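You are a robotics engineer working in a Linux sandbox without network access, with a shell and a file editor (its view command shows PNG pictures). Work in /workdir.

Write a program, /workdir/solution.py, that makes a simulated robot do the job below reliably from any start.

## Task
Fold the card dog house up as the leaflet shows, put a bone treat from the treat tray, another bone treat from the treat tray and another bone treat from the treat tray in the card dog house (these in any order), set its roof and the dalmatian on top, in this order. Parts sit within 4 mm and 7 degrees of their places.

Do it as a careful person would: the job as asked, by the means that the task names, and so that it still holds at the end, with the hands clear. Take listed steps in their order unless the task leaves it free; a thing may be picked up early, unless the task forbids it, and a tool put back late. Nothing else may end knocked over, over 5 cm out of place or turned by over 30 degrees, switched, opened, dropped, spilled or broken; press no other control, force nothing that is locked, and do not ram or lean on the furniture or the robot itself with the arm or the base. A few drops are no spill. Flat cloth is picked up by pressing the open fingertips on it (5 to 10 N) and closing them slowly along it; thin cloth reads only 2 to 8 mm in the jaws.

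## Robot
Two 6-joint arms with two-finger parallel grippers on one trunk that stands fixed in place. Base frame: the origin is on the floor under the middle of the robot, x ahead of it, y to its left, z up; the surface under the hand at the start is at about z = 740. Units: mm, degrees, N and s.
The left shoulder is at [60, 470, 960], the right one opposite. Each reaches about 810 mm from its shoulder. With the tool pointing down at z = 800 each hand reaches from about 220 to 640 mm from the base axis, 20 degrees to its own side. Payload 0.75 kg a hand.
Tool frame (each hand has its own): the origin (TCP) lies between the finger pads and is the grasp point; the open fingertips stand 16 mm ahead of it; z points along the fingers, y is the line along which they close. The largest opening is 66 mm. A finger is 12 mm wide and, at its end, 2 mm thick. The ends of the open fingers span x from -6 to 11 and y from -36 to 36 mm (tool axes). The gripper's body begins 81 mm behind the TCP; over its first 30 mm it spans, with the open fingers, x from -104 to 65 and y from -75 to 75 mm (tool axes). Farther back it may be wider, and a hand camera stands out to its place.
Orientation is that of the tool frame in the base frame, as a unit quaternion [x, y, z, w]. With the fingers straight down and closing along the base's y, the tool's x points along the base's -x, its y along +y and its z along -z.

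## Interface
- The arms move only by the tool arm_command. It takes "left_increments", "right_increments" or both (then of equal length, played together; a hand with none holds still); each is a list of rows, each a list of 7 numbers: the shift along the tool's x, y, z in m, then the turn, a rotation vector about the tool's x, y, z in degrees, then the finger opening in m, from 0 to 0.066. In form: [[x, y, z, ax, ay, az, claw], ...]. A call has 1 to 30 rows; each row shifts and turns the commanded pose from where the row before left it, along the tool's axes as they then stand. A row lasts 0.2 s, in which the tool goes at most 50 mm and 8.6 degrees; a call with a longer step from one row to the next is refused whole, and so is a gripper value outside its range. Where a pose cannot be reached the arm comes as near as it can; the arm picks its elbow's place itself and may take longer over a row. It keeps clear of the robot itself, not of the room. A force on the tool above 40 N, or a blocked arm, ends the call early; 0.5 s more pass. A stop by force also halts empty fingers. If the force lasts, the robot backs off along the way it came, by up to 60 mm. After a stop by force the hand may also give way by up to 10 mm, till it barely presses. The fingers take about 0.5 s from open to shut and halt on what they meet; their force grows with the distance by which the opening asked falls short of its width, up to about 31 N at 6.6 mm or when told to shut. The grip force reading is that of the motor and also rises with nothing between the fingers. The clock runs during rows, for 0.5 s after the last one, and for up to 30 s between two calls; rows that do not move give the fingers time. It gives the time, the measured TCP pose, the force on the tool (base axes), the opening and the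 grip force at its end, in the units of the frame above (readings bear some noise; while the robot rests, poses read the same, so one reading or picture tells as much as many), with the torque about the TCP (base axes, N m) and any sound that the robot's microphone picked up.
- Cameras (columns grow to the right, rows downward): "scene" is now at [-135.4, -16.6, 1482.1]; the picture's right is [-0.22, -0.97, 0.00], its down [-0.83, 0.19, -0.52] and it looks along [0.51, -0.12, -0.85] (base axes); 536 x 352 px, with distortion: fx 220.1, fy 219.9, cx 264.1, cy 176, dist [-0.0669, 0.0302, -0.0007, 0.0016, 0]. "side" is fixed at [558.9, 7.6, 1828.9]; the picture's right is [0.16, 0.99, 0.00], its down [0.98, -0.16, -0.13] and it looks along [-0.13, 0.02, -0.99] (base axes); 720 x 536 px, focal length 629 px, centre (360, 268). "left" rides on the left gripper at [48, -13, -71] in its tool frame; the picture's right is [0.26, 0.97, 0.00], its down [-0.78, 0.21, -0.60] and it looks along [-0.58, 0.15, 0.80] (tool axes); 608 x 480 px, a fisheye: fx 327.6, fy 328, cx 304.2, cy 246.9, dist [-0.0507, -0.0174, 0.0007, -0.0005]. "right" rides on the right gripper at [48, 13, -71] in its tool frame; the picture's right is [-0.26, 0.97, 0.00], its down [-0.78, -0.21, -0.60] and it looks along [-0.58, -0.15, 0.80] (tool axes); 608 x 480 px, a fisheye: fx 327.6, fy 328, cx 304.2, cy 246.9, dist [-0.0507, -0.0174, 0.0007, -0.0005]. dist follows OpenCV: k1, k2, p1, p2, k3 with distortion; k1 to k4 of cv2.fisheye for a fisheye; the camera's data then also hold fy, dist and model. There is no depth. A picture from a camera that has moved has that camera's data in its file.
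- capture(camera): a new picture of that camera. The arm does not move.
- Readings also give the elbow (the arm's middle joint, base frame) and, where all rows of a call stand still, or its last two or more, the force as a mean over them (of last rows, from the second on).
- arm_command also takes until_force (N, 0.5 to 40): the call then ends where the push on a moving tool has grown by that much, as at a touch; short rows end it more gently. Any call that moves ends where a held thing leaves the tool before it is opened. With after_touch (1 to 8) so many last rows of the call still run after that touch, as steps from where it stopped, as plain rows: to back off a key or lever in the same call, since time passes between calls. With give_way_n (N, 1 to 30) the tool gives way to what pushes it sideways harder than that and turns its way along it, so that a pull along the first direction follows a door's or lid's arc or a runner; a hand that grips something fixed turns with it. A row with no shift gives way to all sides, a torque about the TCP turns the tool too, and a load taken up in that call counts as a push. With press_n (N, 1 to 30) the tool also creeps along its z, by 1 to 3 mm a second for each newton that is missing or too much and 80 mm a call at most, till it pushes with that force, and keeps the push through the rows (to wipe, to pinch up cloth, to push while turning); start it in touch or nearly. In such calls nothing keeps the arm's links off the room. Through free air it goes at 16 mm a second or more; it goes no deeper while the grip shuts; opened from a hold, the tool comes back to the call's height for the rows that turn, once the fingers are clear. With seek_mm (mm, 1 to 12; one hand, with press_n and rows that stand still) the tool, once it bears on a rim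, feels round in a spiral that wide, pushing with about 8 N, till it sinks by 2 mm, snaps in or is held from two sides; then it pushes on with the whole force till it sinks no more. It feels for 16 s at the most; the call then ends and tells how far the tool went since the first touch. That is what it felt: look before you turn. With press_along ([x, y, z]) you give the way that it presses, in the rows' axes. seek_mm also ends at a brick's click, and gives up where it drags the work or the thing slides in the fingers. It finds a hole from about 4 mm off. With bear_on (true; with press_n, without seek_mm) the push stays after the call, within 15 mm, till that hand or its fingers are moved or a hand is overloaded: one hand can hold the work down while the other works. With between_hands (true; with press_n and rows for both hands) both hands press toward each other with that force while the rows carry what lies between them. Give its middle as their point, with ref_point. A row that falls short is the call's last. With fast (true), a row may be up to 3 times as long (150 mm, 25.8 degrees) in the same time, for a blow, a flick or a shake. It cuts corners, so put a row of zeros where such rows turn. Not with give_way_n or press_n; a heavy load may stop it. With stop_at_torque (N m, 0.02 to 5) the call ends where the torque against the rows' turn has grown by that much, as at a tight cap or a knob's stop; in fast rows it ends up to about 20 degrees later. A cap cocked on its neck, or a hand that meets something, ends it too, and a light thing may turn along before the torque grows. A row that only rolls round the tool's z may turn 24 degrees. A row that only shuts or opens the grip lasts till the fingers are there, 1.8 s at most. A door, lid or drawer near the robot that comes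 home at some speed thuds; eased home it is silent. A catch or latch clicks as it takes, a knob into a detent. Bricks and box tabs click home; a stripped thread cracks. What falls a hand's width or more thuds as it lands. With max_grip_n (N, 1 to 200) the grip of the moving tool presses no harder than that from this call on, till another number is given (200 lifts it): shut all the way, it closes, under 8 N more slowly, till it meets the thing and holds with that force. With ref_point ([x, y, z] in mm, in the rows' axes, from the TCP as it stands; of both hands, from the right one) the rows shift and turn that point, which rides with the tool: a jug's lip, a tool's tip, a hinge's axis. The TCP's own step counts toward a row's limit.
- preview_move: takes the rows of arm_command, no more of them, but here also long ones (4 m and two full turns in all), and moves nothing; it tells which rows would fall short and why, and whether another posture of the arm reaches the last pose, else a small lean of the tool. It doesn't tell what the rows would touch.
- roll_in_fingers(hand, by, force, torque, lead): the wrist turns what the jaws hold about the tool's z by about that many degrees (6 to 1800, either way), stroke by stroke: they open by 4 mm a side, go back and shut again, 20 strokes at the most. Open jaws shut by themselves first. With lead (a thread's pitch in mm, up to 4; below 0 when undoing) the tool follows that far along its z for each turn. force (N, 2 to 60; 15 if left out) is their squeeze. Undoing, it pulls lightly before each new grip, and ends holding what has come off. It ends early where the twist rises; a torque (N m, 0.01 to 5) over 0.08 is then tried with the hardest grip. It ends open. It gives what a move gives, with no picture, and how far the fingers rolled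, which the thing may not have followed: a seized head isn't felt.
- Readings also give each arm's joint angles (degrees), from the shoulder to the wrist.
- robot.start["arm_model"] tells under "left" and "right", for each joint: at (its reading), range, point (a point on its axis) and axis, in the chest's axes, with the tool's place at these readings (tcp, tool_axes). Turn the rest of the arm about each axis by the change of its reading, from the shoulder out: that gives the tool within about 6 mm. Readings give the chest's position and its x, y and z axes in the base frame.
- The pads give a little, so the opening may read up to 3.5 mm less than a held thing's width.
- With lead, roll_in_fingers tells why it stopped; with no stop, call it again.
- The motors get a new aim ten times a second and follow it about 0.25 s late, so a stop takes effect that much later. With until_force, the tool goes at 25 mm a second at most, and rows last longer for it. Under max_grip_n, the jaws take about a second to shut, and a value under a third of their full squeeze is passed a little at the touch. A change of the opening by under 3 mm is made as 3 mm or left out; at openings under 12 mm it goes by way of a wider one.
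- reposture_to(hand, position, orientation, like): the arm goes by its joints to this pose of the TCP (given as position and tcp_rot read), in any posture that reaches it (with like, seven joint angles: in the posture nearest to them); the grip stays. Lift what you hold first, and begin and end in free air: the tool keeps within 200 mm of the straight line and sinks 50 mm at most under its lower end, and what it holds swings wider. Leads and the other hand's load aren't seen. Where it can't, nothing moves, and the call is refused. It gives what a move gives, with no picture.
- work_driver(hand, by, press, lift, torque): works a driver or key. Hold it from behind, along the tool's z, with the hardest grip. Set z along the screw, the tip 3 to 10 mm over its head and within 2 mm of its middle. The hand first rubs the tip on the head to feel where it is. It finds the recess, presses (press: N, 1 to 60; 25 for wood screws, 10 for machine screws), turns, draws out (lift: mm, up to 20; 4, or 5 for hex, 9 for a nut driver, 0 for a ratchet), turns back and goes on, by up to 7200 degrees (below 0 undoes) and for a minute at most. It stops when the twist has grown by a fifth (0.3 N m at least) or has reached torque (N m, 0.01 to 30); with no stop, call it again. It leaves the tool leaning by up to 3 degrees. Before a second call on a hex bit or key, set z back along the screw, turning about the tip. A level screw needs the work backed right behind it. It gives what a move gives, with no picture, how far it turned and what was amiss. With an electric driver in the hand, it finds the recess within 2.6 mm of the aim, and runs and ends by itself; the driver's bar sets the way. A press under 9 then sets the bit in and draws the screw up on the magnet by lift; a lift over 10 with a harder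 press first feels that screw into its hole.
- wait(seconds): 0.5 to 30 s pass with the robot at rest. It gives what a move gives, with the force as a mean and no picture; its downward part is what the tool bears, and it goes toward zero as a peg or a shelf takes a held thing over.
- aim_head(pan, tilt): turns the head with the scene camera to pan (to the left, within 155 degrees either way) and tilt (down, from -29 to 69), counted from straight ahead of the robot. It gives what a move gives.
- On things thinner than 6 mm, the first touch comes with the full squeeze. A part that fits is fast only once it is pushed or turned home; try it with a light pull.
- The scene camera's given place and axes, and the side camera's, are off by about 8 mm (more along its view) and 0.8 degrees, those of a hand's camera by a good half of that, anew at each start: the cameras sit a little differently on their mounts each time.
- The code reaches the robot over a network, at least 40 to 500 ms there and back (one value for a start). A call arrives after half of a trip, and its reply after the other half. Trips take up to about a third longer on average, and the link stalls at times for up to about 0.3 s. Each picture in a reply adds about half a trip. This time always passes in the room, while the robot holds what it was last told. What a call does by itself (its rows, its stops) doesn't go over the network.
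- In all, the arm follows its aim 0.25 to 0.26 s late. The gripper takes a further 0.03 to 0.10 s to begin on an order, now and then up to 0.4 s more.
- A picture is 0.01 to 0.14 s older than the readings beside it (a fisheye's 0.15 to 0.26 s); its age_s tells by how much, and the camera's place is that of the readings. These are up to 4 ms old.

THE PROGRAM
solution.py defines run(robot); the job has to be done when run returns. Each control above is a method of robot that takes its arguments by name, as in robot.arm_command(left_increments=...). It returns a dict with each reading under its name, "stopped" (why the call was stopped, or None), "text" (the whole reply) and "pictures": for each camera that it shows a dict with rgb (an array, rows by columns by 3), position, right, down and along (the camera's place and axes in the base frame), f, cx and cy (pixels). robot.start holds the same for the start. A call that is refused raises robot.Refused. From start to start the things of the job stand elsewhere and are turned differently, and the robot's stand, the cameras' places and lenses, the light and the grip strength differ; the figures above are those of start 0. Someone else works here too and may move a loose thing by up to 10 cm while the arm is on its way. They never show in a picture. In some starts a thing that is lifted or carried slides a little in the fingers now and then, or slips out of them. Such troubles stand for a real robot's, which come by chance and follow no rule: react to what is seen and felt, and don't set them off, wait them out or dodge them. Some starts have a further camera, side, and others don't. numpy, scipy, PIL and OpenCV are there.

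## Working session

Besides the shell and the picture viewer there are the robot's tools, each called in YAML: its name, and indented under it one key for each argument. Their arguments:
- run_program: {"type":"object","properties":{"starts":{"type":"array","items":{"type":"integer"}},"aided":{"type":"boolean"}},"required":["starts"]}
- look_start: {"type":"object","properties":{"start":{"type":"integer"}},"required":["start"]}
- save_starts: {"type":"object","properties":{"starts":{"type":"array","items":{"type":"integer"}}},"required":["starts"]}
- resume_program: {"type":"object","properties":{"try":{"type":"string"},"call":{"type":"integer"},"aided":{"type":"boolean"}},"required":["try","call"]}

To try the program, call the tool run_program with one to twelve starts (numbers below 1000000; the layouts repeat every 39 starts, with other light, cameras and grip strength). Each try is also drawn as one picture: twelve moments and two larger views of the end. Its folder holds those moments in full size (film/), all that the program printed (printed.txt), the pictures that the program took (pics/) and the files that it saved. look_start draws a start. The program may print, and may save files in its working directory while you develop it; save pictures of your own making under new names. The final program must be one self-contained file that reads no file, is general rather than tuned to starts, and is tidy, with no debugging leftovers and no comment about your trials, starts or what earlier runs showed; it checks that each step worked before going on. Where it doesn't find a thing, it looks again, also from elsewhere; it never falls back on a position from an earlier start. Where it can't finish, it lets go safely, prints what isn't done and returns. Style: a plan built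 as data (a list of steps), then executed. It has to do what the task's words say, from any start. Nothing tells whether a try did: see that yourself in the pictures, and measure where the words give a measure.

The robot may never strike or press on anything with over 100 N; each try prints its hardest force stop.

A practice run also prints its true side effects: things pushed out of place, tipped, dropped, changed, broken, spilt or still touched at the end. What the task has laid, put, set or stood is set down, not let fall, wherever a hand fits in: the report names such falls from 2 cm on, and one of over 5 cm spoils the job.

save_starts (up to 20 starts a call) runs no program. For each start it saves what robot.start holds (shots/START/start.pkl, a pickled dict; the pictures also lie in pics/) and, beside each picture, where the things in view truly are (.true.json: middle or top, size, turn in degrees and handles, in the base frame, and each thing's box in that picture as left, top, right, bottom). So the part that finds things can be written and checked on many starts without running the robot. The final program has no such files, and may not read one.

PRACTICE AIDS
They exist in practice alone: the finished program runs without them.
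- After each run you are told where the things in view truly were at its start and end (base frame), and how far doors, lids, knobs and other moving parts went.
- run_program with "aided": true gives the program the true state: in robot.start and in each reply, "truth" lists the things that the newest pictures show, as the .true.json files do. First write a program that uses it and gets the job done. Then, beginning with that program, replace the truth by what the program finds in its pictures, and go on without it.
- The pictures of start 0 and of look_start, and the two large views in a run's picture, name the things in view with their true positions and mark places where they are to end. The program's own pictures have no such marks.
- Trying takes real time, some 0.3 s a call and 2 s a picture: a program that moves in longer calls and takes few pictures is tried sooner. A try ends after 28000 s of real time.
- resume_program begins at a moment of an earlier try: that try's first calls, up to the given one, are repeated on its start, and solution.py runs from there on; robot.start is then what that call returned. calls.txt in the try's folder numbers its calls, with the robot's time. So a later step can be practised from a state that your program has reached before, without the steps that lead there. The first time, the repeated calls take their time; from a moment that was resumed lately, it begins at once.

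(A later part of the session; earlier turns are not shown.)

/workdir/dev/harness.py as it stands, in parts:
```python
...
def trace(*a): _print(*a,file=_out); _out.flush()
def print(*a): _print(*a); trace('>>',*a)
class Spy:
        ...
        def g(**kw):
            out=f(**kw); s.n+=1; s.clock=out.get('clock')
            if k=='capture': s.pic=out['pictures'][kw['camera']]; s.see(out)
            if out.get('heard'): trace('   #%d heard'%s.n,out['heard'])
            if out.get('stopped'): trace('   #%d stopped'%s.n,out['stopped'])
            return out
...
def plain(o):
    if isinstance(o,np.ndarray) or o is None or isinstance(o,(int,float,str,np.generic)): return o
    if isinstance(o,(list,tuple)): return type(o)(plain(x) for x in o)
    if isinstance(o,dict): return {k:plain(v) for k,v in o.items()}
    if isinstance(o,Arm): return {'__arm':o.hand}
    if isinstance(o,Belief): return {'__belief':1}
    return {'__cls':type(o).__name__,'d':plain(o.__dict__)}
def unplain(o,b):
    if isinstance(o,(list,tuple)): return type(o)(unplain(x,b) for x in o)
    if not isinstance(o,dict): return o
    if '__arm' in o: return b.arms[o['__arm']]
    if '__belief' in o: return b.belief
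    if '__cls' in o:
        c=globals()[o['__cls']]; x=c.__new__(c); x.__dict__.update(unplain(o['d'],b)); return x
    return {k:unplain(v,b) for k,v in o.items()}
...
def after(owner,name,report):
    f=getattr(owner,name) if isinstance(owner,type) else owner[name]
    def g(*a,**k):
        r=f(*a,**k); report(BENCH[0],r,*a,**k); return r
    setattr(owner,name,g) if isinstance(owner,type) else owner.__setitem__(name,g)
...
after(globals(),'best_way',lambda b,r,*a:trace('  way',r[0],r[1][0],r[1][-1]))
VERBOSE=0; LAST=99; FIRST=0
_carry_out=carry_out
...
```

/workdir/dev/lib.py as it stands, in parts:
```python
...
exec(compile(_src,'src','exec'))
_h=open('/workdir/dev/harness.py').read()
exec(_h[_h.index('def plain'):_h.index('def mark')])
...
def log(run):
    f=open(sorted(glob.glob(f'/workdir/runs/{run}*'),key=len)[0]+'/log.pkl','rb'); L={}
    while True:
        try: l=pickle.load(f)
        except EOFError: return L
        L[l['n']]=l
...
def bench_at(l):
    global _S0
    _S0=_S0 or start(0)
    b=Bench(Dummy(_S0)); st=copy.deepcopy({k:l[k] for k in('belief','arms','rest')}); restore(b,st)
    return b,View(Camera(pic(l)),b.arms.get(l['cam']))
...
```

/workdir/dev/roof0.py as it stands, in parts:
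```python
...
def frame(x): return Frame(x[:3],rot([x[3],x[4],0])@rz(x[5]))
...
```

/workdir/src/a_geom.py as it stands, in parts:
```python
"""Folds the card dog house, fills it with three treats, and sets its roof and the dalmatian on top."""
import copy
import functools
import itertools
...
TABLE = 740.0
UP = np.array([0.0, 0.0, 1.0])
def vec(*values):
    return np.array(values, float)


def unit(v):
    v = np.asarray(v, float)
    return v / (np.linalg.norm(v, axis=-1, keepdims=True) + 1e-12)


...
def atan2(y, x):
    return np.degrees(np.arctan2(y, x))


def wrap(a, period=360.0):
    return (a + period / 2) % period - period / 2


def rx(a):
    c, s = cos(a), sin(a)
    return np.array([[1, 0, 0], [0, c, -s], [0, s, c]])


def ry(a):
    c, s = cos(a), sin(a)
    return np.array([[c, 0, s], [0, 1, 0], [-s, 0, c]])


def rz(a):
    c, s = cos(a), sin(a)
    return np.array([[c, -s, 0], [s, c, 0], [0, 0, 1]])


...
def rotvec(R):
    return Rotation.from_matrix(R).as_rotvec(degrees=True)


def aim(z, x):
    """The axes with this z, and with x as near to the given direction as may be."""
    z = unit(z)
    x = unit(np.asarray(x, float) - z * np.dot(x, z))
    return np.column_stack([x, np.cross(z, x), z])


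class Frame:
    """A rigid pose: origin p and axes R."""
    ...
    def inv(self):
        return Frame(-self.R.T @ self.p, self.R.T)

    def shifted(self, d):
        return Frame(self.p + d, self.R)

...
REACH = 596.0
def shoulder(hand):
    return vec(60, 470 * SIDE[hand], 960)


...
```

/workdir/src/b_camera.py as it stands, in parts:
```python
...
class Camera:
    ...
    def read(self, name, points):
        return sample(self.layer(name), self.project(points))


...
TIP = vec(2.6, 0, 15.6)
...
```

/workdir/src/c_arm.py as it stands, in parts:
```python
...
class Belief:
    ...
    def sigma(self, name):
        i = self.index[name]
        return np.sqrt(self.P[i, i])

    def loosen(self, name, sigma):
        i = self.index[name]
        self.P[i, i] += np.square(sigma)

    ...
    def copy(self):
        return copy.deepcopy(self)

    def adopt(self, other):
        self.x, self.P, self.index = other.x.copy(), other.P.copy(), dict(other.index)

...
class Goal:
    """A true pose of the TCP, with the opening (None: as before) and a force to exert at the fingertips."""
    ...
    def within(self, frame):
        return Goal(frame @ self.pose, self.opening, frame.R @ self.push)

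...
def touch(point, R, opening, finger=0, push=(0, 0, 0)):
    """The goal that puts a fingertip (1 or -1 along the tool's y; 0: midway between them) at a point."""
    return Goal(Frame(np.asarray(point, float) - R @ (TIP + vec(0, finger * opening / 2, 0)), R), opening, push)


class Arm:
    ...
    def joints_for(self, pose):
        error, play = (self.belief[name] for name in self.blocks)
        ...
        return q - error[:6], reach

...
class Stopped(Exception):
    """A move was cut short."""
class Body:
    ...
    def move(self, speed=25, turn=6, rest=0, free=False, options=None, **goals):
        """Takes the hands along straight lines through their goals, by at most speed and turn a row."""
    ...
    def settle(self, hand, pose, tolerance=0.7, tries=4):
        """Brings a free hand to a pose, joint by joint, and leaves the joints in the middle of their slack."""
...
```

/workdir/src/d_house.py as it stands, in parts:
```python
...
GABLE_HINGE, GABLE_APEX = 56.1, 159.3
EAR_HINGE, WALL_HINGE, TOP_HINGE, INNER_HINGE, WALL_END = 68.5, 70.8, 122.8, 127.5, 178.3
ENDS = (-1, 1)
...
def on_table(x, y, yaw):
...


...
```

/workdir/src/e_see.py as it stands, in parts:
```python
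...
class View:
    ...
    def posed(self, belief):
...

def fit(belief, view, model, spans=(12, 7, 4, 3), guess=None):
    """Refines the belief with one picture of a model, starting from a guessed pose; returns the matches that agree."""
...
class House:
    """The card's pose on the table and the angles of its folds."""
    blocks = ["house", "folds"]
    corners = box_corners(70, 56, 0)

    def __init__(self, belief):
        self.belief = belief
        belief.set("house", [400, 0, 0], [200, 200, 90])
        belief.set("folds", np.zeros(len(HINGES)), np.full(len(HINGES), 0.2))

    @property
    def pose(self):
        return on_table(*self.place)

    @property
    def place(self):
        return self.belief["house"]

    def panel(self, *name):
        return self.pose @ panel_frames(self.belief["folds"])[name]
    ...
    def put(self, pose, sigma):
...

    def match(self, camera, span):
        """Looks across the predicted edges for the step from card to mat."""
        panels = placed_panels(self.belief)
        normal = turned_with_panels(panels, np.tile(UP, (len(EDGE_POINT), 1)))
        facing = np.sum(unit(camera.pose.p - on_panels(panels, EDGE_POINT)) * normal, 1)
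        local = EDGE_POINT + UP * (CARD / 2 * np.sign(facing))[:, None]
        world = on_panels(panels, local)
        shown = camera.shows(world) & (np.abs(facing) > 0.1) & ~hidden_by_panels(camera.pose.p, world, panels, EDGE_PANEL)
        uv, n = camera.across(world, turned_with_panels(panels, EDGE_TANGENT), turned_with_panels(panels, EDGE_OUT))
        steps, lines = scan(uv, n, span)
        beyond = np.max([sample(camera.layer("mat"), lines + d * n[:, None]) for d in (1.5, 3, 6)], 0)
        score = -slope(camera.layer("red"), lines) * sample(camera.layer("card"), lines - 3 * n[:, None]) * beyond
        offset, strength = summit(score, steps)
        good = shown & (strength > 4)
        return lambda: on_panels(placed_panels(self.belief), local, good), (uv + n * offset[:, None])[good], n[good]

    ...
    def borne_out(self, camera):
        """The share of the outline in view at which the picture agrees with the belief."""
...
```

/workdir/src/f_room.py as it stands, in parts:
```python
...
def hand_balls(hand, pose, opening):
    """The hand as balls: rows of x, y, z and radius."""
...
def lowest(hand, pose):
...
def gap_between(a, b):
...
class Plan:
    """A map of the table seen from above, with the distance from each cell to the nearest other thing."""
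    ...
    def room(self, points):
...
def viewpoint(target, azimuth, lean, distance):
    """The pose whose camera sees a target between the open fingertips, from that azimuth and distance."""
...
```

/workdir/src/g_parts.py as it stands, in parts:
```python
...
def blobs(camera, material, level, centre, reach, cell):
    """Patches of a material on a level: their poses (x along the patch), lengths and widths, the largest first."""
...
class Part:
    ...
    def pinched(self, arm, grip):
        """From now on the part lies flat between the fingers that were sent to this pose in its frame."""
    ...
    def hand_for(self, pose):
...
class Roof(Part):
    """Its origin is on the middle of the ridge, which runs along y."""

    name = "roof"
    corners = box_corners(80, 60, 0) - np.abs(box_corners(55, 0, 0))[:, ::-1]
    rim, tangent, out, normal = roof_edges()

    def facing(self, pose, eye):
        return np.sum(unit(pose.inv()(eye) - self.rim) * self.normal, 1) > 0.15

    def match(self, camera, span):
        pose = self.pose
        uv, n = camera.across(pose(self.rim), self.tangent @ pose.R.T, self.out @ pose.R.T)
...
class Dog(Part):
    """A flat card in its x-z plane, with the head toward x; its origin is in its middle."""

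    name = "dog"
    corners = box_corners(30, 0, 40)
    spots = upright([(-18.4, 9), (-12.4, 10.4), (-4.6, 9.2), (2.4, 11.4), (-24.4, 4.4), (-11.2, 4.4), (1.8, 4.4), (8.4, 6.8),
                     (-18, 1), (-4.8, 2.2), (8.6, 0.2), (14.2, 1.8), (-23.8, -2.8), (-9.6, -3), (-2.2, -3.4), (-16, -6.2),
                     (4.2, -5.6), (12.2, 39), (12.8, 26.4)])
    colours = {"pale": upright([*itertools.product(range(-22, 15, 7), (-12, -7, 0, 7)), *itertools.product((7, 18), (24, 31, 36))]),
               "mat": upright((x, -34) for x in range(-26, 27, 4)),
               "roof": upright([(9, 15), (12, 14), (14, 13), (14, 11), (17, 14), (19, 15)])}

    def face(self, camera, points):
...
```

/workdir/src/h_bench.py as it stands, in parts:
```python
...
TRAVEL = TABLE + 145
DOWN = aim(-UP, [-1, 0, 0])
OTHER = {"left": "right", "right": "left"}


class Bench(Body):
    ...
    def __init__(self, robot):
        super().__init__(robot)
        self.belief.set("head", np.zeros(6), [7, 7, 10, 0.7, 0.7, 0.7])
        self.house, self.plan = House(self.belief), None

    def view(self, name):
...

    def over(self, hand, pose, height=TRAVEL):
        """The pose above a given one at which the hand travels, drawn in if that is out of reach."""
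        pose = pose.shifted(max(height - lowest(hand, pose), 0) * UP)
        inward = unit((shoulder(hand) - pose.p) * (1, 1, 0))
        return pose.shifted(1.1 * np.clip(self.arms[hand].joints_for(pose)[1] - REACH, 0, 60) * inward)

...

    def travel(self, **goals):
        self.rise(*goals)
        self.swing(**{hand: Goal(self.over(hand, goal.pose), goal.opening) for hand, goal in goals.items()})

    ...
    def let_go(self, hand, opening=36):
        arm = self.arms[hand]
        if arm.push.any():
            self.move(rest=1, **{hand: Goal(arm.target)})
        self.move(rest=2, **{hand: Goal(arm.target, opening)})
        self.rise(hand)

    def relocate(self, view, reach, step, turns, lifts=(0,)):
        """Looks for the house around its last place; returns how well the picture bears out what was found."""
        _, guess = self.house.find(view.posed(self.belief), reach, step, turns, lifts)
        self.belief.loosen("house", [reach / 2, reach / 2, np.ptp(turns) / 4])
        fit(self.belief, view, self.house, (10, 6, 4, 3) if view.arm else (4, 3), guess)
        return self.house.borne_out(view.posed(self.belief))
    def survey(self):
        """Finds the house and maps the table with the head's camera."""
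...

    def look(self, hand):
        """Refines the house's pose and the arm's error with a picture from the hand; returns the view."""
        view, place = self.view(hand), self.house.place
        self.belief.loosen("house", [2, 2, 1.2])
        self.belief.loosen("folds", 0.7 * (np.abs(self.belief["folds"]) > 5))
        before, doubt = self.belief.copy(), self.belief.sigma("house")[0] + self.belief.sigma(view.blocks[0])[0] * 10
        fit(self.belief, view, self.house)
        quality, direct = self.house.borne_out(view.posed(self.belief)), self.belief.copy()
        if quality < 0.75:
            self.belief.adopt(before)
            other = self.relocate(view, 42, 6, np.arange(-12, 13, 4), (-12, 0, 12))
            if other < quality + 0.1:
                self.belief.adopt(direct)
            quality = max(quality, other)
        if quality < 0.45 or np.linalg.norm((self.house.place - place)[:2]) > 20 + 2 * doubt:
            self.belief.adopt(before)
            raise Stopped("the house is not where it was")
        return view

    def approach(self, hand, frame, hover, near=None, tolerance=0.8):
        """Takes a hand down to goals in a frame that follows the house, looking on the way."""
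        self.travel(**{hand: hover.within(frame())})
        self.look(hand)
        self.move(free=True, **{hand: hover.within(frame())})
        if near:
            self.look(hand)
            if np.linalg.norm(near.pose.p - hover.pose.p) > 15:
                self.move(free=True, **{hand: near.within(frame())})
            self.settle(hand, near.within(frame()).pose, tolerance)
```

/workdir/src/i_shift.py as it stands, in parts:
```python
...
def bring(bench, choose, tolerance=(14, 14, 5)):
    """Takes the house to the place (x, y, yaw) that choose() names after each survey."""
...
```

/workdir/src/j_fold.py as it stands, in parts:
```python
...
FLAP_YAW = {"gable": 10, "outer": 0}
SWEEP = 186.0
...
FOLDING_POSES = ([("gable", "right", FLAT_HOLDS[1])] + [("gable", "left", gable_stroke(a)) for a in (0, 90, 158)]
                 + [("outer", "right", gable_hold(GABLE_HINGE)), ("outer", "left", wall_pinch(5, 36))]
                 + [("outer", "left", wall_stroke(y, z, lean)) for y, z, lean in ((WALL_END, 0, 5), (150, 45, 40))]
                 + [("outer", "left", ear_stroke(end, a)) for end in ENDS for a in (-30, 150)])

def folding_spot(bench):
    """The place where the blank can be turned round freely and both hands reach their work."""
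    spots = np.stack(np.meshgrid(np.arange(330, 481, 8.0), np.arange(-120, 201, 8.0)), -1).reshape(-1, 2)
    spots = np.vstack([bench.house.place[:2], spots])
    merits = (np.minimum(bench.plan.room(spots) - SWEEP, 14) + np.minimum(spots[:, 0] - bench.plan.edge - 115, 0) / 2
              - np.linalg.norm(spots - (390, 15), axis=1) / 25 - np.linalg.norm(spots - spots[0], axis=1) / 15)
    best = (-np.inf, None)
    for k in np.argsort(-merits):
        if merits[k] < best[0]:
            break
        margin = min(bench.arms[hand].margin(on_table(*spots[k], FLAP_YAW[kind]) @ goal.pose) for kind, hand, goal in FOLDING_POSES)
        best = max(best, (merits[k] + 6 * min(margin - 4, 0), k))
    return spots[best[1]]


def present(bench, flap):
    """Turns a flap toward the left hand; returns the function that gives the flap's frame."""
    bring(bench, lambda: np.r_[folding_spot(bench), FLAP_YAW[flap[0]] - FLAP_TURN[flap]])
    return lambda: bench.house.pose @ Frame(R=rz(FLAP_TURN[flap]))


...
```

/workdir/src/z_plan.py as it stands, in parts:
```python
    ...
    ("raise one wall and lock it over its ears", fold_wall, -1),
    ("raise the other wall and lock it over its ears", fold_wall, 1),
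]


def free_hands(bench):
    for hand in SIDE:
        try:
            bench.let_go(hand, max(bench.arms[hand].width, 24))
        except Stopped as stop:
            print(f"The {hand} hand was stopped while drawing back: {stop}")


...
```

```bash
cd /workdir && python3 - <<'EOF'
s=open('src/h_bench.py').read()
s=s.replace('''        self.house, self.plan = House(self.belief), None
''','''        self.house, self.roof, self.dog = House(self.belief), Roof(self.belief), Dog(self.belief)
        self.plan, self.clear_height, self.loads = None, TRAVEL, {}
''')
old=s[s.index("    def over(self"):s.index("    def travel(self")]
new='''    def over(self, hand, pose):
        """The pose above a given one at which the hand travels, drawn in if that is out of reach."""
        height = self.clear_height + (self.loads[hand].depth if hand in self.loads else 0)
        pose = pose.shifted(max(height - lowest(hand, pose), 0) * UP)
        inward = unit((shoulder(hand) - pose.p) * (1, 1, 0))
        return pose.shifted(1.1 * np.clip(self.arms[hand].joints_for(pose)[1] - REACH, 0, 60) * inward)

    def rise(self, *hands):
        arms = [arm for arm in map(self.arms.get, hands) if self.over(arm.hand, arm.target).p[2] > arm.target.p[2] + 5]
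        if any(arm.push.any() for arm in arms):
            self.move(speed=5, **{arm.hand: Goal(arm.target.shifted(6 * UP)) for arm in arms})
        if arms:
            self.move(**{arm.hand: self.over(arm.hand, arm.target) for arm in arms})

'''
s=s.replace(old,new)
s=s.replace('''        self.move(rest=2, **{hand: Goal(arm.target, opening)})
        self.rise(hand)
''','''        self.move(rest=2, **{hand: Goal(arm.target, opening)})
        self.loads.pop(hand, None)
        self.rise(hand)

    def reachable(self, hand, poses):
        """The first of these poses that lies well inside the arm's range, or else the one that comes nearest."""
        return max(poses, key=lambda pose: min(self.arms[hand].margin(pose), 12))
''')
s=s.replace('''    def look(self, hand):
        """Refines the house's pose and the arm's error with a picture from the hand; returns the view."""
        view, place = self.view(hand), self.house.place
        self.belief.loosen("house", [2, 2, 1.2])
        self.belief.loosen("folds", 0.7 * (np.abs(self.belief["folds"]) > 5))
''','''    def look(self, hand, unrest=1.0):
        """Refines the house's pose and the arm's error with a picture from the hand; returns the view."""
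        view, place = self.view(hand), self.house.place
        self.belief.loosen("house", unrest * vec(2, 2, 1.2))
        self.belief.loosen("folds", unrest * 0.7 * (np.abs(self.belief["folds"]) > 5))
''')
s=s.replace('''    def approach(self''','''    def spot(self, view, part, reach=0, turn=0):
        """Refines a part's pose with a picture, searching around it if need be; says whether it was seen."""
        before, best = self.belief.copy(), (0.6, None)
        for wide in (False, True) if reach else (False,):
            guess = part.guess(view.posed(self.belief), reach, turn) if wide else None
            if wide:
                self.belief.loosen(part.name, part.stray(reach, turn))
            fit(self.belief, view, part, part.spans, guess)
            quality = part.borne_out(view.posed(self.belief))
            if quality > best[0]:
                best = (quality + 0.05, self.belief.copy())
            self.belief.adopt(before)
            if quality > 0.8:
                break
        if best[1]:
            self.belief.adopt(best[1])
        return bool(best[1])

    def approach(self''')
s=s.replace('''OTHER = {"left": "right", "right": "left"}
''','''OTHER = {"left": "right", "right": "left"}
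Load = collections.namedtuple("Load", "depth origin")    # how far it hangs below the fingers; where it was taken
''')
open('src/h_bench.py','w').write(s)
s=open('src/a_geom.py').read().replace("import copy\n","import collections\nimport copy\n"); open('src/a_geom.py','w').write(s)
s=open('src/g_parts.py').read()
s=s.replace('''    @property
    def blocks(self):''','''    def released(self):
        self.put(self.pose, [2, 2, 2, 2, 2, 2])

    def stray(self, reach, turn):
        """The spread of the pose after a slide in the fingers or a shift on the table."""
        return vec(reach / 2, 0, reach / 2, 0, turn / 2, 0) if self.arm else vec(reach / 2, reach / 2, 3, 3, 3, turn / 2)

    @property
    def blocks(self):''')
s=s.replace('''    name = "roof"
''','''    name, spans = "roof", (16, 10, 6, 4, 3)
''').replace('''    name = "dog"
''','''    name, spans = "dog", (4, 3, 2)
''')
open('src/g_parts.py','w').write(s)
s=open('src/b_camera.py').read()
s=s.replace('''             "pale":''','''             "treat": (warm > 0.19) & (r > 30) & (g - b > 0.14 * r),
             "wood": (warm > 0.04) & (yellow > 0.15) & (g - b > 0.12 * r),
             "pale":''')
open('src/b_camera.py','w').write(s)

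s=open('src/j_fold.py').read()
old=s[s.index("def folding_spot"):s.index("def present")]
new='''def best_spot(bench, radius, yaws, poses):
    """The place with free room of this radius around it where the hands reach these poses in the house's frame."""
    spots = np.stack(np.meshgrid(np.arange(320, 481, 8.0), np.arange(-120, 201, 8.0)), -1).reshape(-1, 2)
    spots = np.vstack([bench.house.place[:2], spots])
    merits = (np.minimum(bench.plan.room(spots) - radius, 14) + np.minimum(spots[:, 0] - bench.plan.edge - 0.62 * radius, 0) / 2
              - np.linalg.norm(spots - (390, 15), axis=1) / 25 - np.linalg.norm(spots - spots[0], axis=1) / 15)
    best = (-np.inf, None)
    for k in np.argsort(-merits):
        if merits[k] < best[0]:
            break
        margin = min(bench.arms[hand].margin(on_table(*spots[k], yaws[kind]) @ goal.pose) for kind, hand, goal in poses)
        best = max(best, (merits[k] + 6 * min(margin - 4, 0), k))
    return spots[best[1]]


'''
s=s.replace(old,new).replace("folding_spot(bench), FLAP","best_spot(bench, SWEEP, FLAP_YAW, FOLDING_POSES), FLAP")
open('src/j_fold.py','w').write(s)
EOF
cat > src/k_fill.py <<'EOF'


# ---------------------------------------------------------------- treats, roof and dalmatian
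# The finished house stands with a gable toward the left hand. Goals are given in its site:
# the house's frame, turned so that its y points to the left.

TREAT_LEVEL, TREAT_WAIST = TABLE + 13, 15.0
TREAT_GRIP = touch([0, 0, -4], ry(-5) @ aim(-UP, [1, 0, 0]), 38)
TREAT_PLACES = [touch([x, 6, 5], rz(-90) @ rx(lean) @ TREAT_GRIP.pose.R, None or 26) for x, lean in ((0, -5), (-32, -10), (32, 10))]
ROOF_SEAT = Frame([0, 0, GABLE_APEX - GABLE_HINGE + 2.4])
ROOF_GRIPS = [touch([0, 0, 7], aim(-UP, [0, s, 0]), 30).pose for s in ENDS]
FIN_HEIGHT, SLIT_DEPTH, DOG_FOOT = 23.3, 10.0, 48.0
DOG_SEAT = Frame([0, 0, FIN_HEIGHT - SLIT_DEPTH + DOG_FOOT])
DOG_GRIPS = [touch([0, 0, -4], aim(-UP, [s, 0, 0]), 30).pose for s in ENDS]
FINISHING_POSES = ([("site", "left", place.shifted(d * UP)) for place in TREAT_PLACES for d in (0, 110)]
                   + [("site", "right", Goal(ROOF_SEAT @ DOG_SEAT @ DOG_GRIPS[0]).shifted(50 * UP))])


def site(bench):
    return on_table(*bench.house.place[:2], wrap(bench.house.place[2], 180))


def set_house(bench):
    """Takes the house to where both hands reach over it, with a gable toward the left hand."""
    yaw = bench.house.place[2] - wrap(bench.house.place[2], 180)
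    bring(bench, lambda: np.r_[best_spot(bench, 100, {"site": 0}, FINISHING_POSES), yaw], (10, 10, 10))


def watch(bench, height, azimuth, lean, distance):
    """Takes the left hand to where its camera sees what is at this height over the house's floor."""
    target, yaw = site(bench)([0, 0, height]), wrap(bench.house.place[2], 180)
    poses = [viewpoint(target, yaw + azimuth + turn, lean, distance) for turn in (0, -10, 10, -20, 20)]
    goal = Goal(bench.reachable("left", poses), 66)
    if np.linalg.norm(goal.pose.p - bench.arms["left"].target.p) > 12:
        bench.travel(left=goal)
        bench.move(left=goal)


def find_door(bench):
    """Turns the belief round if the gable that faces the left hand is the one with the door."""
    set_house(bench)
    watch(bench, 40, 90, 30, 230)
    camera = bench.look("left").posed(bench.belief)

    def brightness(xs, zs):
        return np.median(camera.read("grey", site(bench)([(x, GABLE_HINGE + 1, z) for x in xs for z in zs])))
    door = brightness((-12, -6, 6, 12), (6, 12, 18)) < 0.7 * brightness((-50, -42, 42, 50), (10, 25, 40))
    if door == (abs(wrap(bench.house.place[2])) < 90):
        bench.house.turn_round()


def take(bench, hand, pose, depth, least):
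    """Goes down to a pose, shuts the fingers there and lifts what they hold."""
    arm = bench.arms[hand]
    bench.move(free=True, **{hand: pose @ Frame([0, 0, -12])})
    bench.settle(hand, pose @ Frame([0, 0, -12]), 1.2)
    bench.move(speed=6, **{hand: pose})
    bench.move(rest=3, **{hand: Goal(pose, 0)})
    if arm.width < least:
        raise Stopped("the fingers shut on nothing")
    bench.loads[hand] = Load(depth, pose)
    bench.move(speed=8, **{hand: pose.shifted(24 * UP)})


def treats_seen(bench, camera, centre, reach, cell):
    """The poses of the treats that lie outside the house."""
    patches = blobs(camera, "brown", TREAT_LEVEL, centre, reach, cell)
    inside = bench.house.pose.inv()
    return [pose for pose, length, width in patches if 40 < length < 75 and 10 < width < 36
            and np.any(np.abs(inside(pose.p)[:2]) > (WALL_HINGE + 8, GABLE_HINGE + 8))]


def treat_grip(bench, treat):
    return bench.reachable("left", [treat @ Frame(R=rz(turn)) @ TREAT_GRIP.pose for turn in (0, 180)])


def fetch_treat(bench):
    arm, scene = bench.arms["left"], bench.survey()
    treats = treats_seen(bench, scene, (420, 300), 360, 3)
    for treat in sorted(treats, key=lambda treat: -min(arm.margin(treat_grip(bench, treat)), 20) + treat.p[1] / 100):
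        if arm.margin(treat_grip(bench, treat)) < -8:
            continue
        for height, reach in ((None, 140), (40, 45)):
            goal = Goal(treat_grip(bench, treat), TREAT_GRIP.opening)
            if height:
                bench.move(free=True, left=goal.shifted(height * UP))
            else:
                bench.travel(left=Goal(goal.pose, 66))
            near = treats_seen(bench, bench.view("left").posed(bench.belief), treat.p, reach, 1)
            if not near:
                break
            treat = min(near, key=lambda other: np.linalg.norm(other.p - treat.p))
        else:
            return take(bench, "left", treat_grip(bench, treat), 10, TREAT_WAIST / 2)
    raise Stopped("no treat is to be seen")


def look_inside(bench):
    """The number of treats in the house, and the emptiest of their places."""
    bench.travel(left=Goal(site(bench) @ viewpoint(vec(0, 0, 10), -90, -12, 235), None if "left" in bench.loads else 66))
    camera = bench.look("left", 0.5).posed(bench.belief)
    x, y = np.meshgrid(np.arange(-63, 64.0), np.arange(-54, 55.0))
    covered = camera.read("treat", site(bench)(np.stack([x, y, np.full(x.shape, 10)], -1)))
    taken = [covered[np.abs(x - place.pose(TIP)[0]) < 13].sum() // 250 for place in TREAT_PLACES]
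    return covered.sum() / 1250, TREAT_PLACES[np.argmin(taken)]


def put_treat(bench, number):
    """Sets treats down on the house's floor until it holds this many."""
    for _ in range(4):
        if "left" not in bench.loads:
            count, bench.free_place = look_inside(bench)
            if count > number - 0.5:
                return
            fetch_treat(bench)
        place = Goal(bench.free_place.pose)
        bench.approach("left", lambda: site(bench), place.shifted(105 * UP))
        bench.move(speed=15, free=True, left=place.shifted(12 * UP).within(site(bench)))
        bench.settle("left", place.shifted(12 * UP).within(site(bench)).pose, 2)
        bench.move(speed=4, left=place.within(site(bench)))
        bench.let_go("left", 27)
    raise Stopped("the treats don't stay in the house")


def toward_shoulder(hand, point):
    return atan2(*(shoulder(hand) - point)[1::-1])


def find_roof(bench):
    roof, scene = bench.roof, bench.survey()
    for patch, length, width in blobs(scene, "roof", TABLE + 55, (400, -100), 500, 3):
        if length < 120 or width < 85:
            continue
        for turn in (0, 60, -60):
            poses = [viewpoint(patch.p, toward_shoulder("right", patch.p) + turn, lean, 270) for lean in (-5, 10, 25)]
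            bench.travel(right=Goal(bench.reachable("right", poses), 66))
            view = bench.view("right")
            for centre, *_ in blobs(view.posed(bench.belief), "roof", TABLE + 55, patch.p, 200, 3)[:1]:
                on_house = np.linalg.norm((centre.p - bench.house.pose.p)[:2]) < 70
                roof.put(Frame([*centre.p[:2], TABLE + (106 if on_house else 74)]), [30, 30, 8, 6, 6, 30])
                roof.put(roof.guess(view.posed(bench.belief), 40, 90), [15, 15, 8, 6, 6, 10])
                if bench.spot(view, roof):
                    return
    raise Stopped("the roof is not to be seen")


def grip_for(bench, part, grips, seat):
    """The grip that the right hand can keep best both where the part is and where it goes."""
    return max(grips, key=lambda grip: min(bench.arms["right"].margin(pose @ grip) for pose in (part.pose, seat)))


def fetch_roof(bench):
    roof, arm = bench.roof, bench.arms["right"]
    find_roof(bench)
    if bench.arms["right"].margin(roof.pose @ ROOF_GRIPS[0]) < min(bench.arms["right"].margin(roof.pose @ ROOF_GRIPS[1]), 12):
        roof.put(roof.pose @ Frame(R=rz(180)), bench.belief.sigma("roof") + 2)
    grip = ROOF_GRIPS[0]
    bench.travel(right=Goal(roof.pose @ grip @ Frame([0, 0, -45]), 30))
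    for height in (45, 25):
        bench.move(free=True, right=roof.pose @ grip @ Frame([0, 0, -height]))
        if not bench.spot(bench.view("right"), roof, 40, 20):
            raise Stopped("the roof is not where it was")
    take(bench, "right", roof.pose @ grip, 75, 0.8)
    roof.put(roof.pose.shifted(24 * UP), np.ones(6))
    roof.pinched(arm, grip)


def put_roof(bench):
    """Lowers the roof onto the gables' peaks while the left hand's camera watches."""
    roof = bench.roof
    for _ in range(4):
        if "right" not in bench.loads:
            fetch_roof(bench)

        def seated(height):
            return roof.hand_for((site(bench) @ ROOF_SEAT).shifted(height * UP))
        bench.travel(right=Goal(seated(60)))
        watch(bench, 80, 125, 35, 310)
        for height in (60, 22):
            bench.move(free=True, right=seated(height))
            if not bench.spot(bench.view("right"), roof, 12, 10):
                raise Stopped("the roof is no longer between the fingers")
            bench.spot(bench.look("left", 0.3), roof)
        bench.settle("right", seated(14), 0.8)
        bench.move(speed=4, rest=2, right=seated(-1.5))
        roof.released()
        bench.let_go("right", 30)
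        if roof_sits(bench):
            return
    raise Stopped("the roof doesn't sit on the house")


def misplacement(pose, seat):
    off = seat.inv() @ pose
    return np.linalg.norm(off.p), np.linalg.norm(rotvec(off.R))


def roof_sits(bench):
    seen = bench.spot(bench.view("right"), bench.roof, 24, 15) and bench.spot(bench.look("left", 0.5), bench.roof)
    shift, turn = misplacement(bench.roof.pose, site(bench) @ ROOF_SEAT)
    return seen and shift < 3 and turn < 3.5


def find_dog(bench):
    dog, scene = bench.dog, bench.survey()
    boards = [pose.p for pose, length, width in blobs(scene, "wood", TABLE + 15, (400, -380), 330, 4)
              if width > 70 and np.linalg.norm((pose.p - bench.house.pose.p)[:2]) > 90]
    for board, azimuth in itertools.product(boards, (180, 215, 145, 0, -90)):
        centre = vec(*board[:2], TABLE + 64)
        pose = bench.reachable("right", [viewpoint(centre, azimuth, lean, 270) for lean in (15, 5, 25)])
        if bench.arms["right"].margin(pose) < 0:
            continue
        bench.travel(right=Goal(pose, 66))
        dog.put(Frame(centre), np.ones(6))
        dog.put(dog.guess(bench.view("right").posed(bench.belief), 130, 180), [6, 6, 2, 1, 1, 6])
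        faces = [viewpoint(dog.pose.p, atan2(*(s * dog.pose.R[:, 1])[1::-1]), lean, 190) for lean in (22, 10) for s in ENDS]
        goal = Goal(bench.reachable("right", faces), 66)
        bench.travel(right=goal)
        bench.move(right=goal)
        if bench.spot(bench.view("right"), dog, 10, 15):
            return
    raise Stopped("the dalmatian is not to be seen")


def dog_seat(bench):
    """Across the ridge in the fin's slit, its head to the right for one who faces the door."""
    backward = np.dot(bench.roof.pose.R[:, 0], bench.house.pose.R[:, 0]) < 0
    return bench.roof.pose @ Frame(R=rz(180 * backward)) @ DOG_SEAT


def fetch_dog(bench):
    dog, arm = bench.dog, bench.arms["right"]
    find_dog(bench)
    grip = grip_for(bench, dog, DOG_GRIPS, dog_seat(bench))
    bench.travel(right=Goal(dog.pose @ grip, 30))
    take(bench, "right", dog.pose @ grip, 50, 0.3)
    dog.put(dog.pose.shifted(24 * UP), np.ones(6))
    dog.pinched(arm, grip)


def put_dog(bench):
    """Stands the dalmatian in the fin's slit while both hands' cameras watch."""
    roof, dog = bench.roof, bench.dog
    if "right" not in bench.loads:
        fetch_dog(bench)

    def seated(height):
        return dog.hand_for(dog_seat(bench) @ Frame([0, 0, height]))
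    bench.travel(right=Goal(seated(40)))
    watch(bench, 150, 95, 45, 240)
    for height in (40, 17):
        bench.move(free=True, right=seated(height))
        bench.belief.loosen("roof", [1, 1, 0.3, 0.3, 0.3, 0.5])
        if not bench.spot(bench.view("right"), roof, 24, 15):
            raise Stopped("the house is not where it was")
        view = bench.view("left")
        if not (bench.spot(view, roof) and bench.spot(view, dog, 10, 12)):
            raise Stopped("the dalmatian is no longer between the fingers")
    bench.settle("right", seated(14), 0.5)
    bench.move(speed=2.5, rest=2, right=seated(-1))
    bench.move(rest=2, right=Goal(seated(-1), None, -5 * UP))
    view = bench.view("left")
    bench.spot(view, roof) and bench.spot(view, dog, 10, 12)
    dog.released()
    bench.clear_height = TABLE + 235
    bench.let_go("right", 30)
    view = bench.view("left")
    bench.spot(view, roof) and bench.spot(view, dog, 10, 12)
EOF
python3 - <<'EOF'
s=open('/workdir/src/e_see.py').read()
s=s.replace('''    def match(self, camera, span):
        """Looks across''','''    def turn_round(self):
        """Swaps the finished house's front and back in the belief."""
        self.belief.x[self.belief.index["house"][2]] += 180

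    def match(self, camera, span):
        """Looks across''')
open('/workdir/src/e_see.py','w').write(s)
s=open('/workdir/src/z_plan.py').read()
s=s.replace('''fold_wall, 1),
]''','''fold_wall, 1),
    ("set the house between the hands and find its door", find_door),
    ("put the first treat in", put_treat, 1),
    ("put the second treat in", put_treat, 2),
    ("put the third treat in", put_treat, 3),
    ("set the roof on", put_roof),
    ("set the dalmatian on top", put_dog),
]''')
s=s.replace('''            bench.let_go(hand, max(bench.arms[hand].width, 24))
''','''            if hand in bench.loads and bench.arms[hand].width > 0.3:
                bench.rise(hand)
            else:
                bench.let_go(hand, max(bench.arms[hand].width, 24))
''')
open('/workdir/src/z_plan.py','w').write(s)
s=open('/workdir/dev/harness.py').read()
s=s.replace("VERBOSE=0; LAST=99","""def true_part(b,part):
    t={t['name']:t for t in b.robot.now}.get({'roof':'red dog house roof','dog':'stamped dalmatian'}[part.name]); P=part.pose
    rel=(on_table(*b.house.place)).inv()@P; out='rel %s %s'%(rel.p,rotvec(rel.R)); h=b.robot.truth.get('card dog house')
    if t and h:
        c=vec(*t['centre'])+(21*UP if part.name=='roof' else 0); out+=' true %s yaw %d tilt %d'%(on_table(*h['centre'][:2],h['yaw']).inv()(c),wrap(t['yaw']-h['yaw']),t['tilt'])
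    return out
after(Bench,'spot',lambda b,r,s,v,part,*a:trace('  #%d spot'%b.robot.n,v.arm.hand[0],part.name,r,'q%.2f'%part.borne_out(v.posed(b.belief)),true_part(b,part)))
after(globals(),'look_inside',lambda b,r,*a:trace('  #%d inside %.2f'%(b.robot.n,r[0]),r[1].pose(TIP),[site(b).inv()(t['centre']).round().tolist() for t in b.robot.now if t['name']=='bone treat']))
after(globals(),'take',lambda b,r,s,h,*a:trace('  #%d took'%b.robot.n,h,b.arms[h].width))
VERBOSE=0; LAST=99""")
s=s.replace("    if isinstance(o,(list,tuple)): return type(o)(plain(x) for x in o)\n","    if isinstance(o,Load): return {'__load':[plain(x) for x in o]}\n    if isinstance(o,(list,tuple)): return type(o)(plain(x) for x in o)\n")
s=s.replace("    if '__arm' in o:","    if '__load' in o: return Load(*unplain(o['__load'],b))\n    if '__arm' in o:")
open('/workdir/dev/harness.py','w').write(s)
EOF
dev/mk.sh -s runs/033_start0/end.state -c 'FIRST=7;LAST=10;VERBOSE=1'; cd dev; python3 - <<'EOF'
from lib import *
L=log('033_start0'); b,v=bench_at(L[274]); b.plan=Plan(v.posed(b.belief),b.house); t=time.time(); sp=best_spot(b,100,{'site':0},FINISHING_POSES); print(sp,time.time()-t,[round(b.arms[h].margin(on_table(*sp,0)@g.pose)) for k,h,g in FINISHING_POSES])
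S=on_table(*sp,0)
for h,az,lean,d in ((40,90,30,230),(80,125,35,310),(150,95,45,240)): 
    P=viewpoint(S([0,0,h]),az,lean,d); print(P.p,b.arms['left'].margin(P),b.arms['left'].joints_for(P)[0], gap_between(hand_balls('left',P,66),hand_balls('right',S@ROOF_SEAT@(ROOF_GRIPS[0].shifted(60*UP) if h==80 else DOG_SEAT@DOG_GRIPS[1]),3)))
P=S@viewpoint(vec(0,0,10),-90,-12,235); print(P.p,b.arms['left'].margin(P),lowest('left',P))
EOF
```

```text
[384. -24.] 0.12204694747924805 [7, 4, 9, 8, 10, 11, 4]
[384.   75.1 891.4] 31.03970371665195 [ 41.2  23.6  95.5  33.8  43.  -63.1] -16.176877972599257
[284.3 118.4 968.2] 15.263306542612316 [ 57.2  -5.5 121.6  -2.   27.3  10.6] 72.43917279100376
[372.4 108.9 976.2] 30.316894561688564 [ 35.1   8.1 107.7  52.7  42.3 -76.1] 63.56746721606832
[384.  -24.5 904.3] 11.851266110910274 893.4350101955586
```

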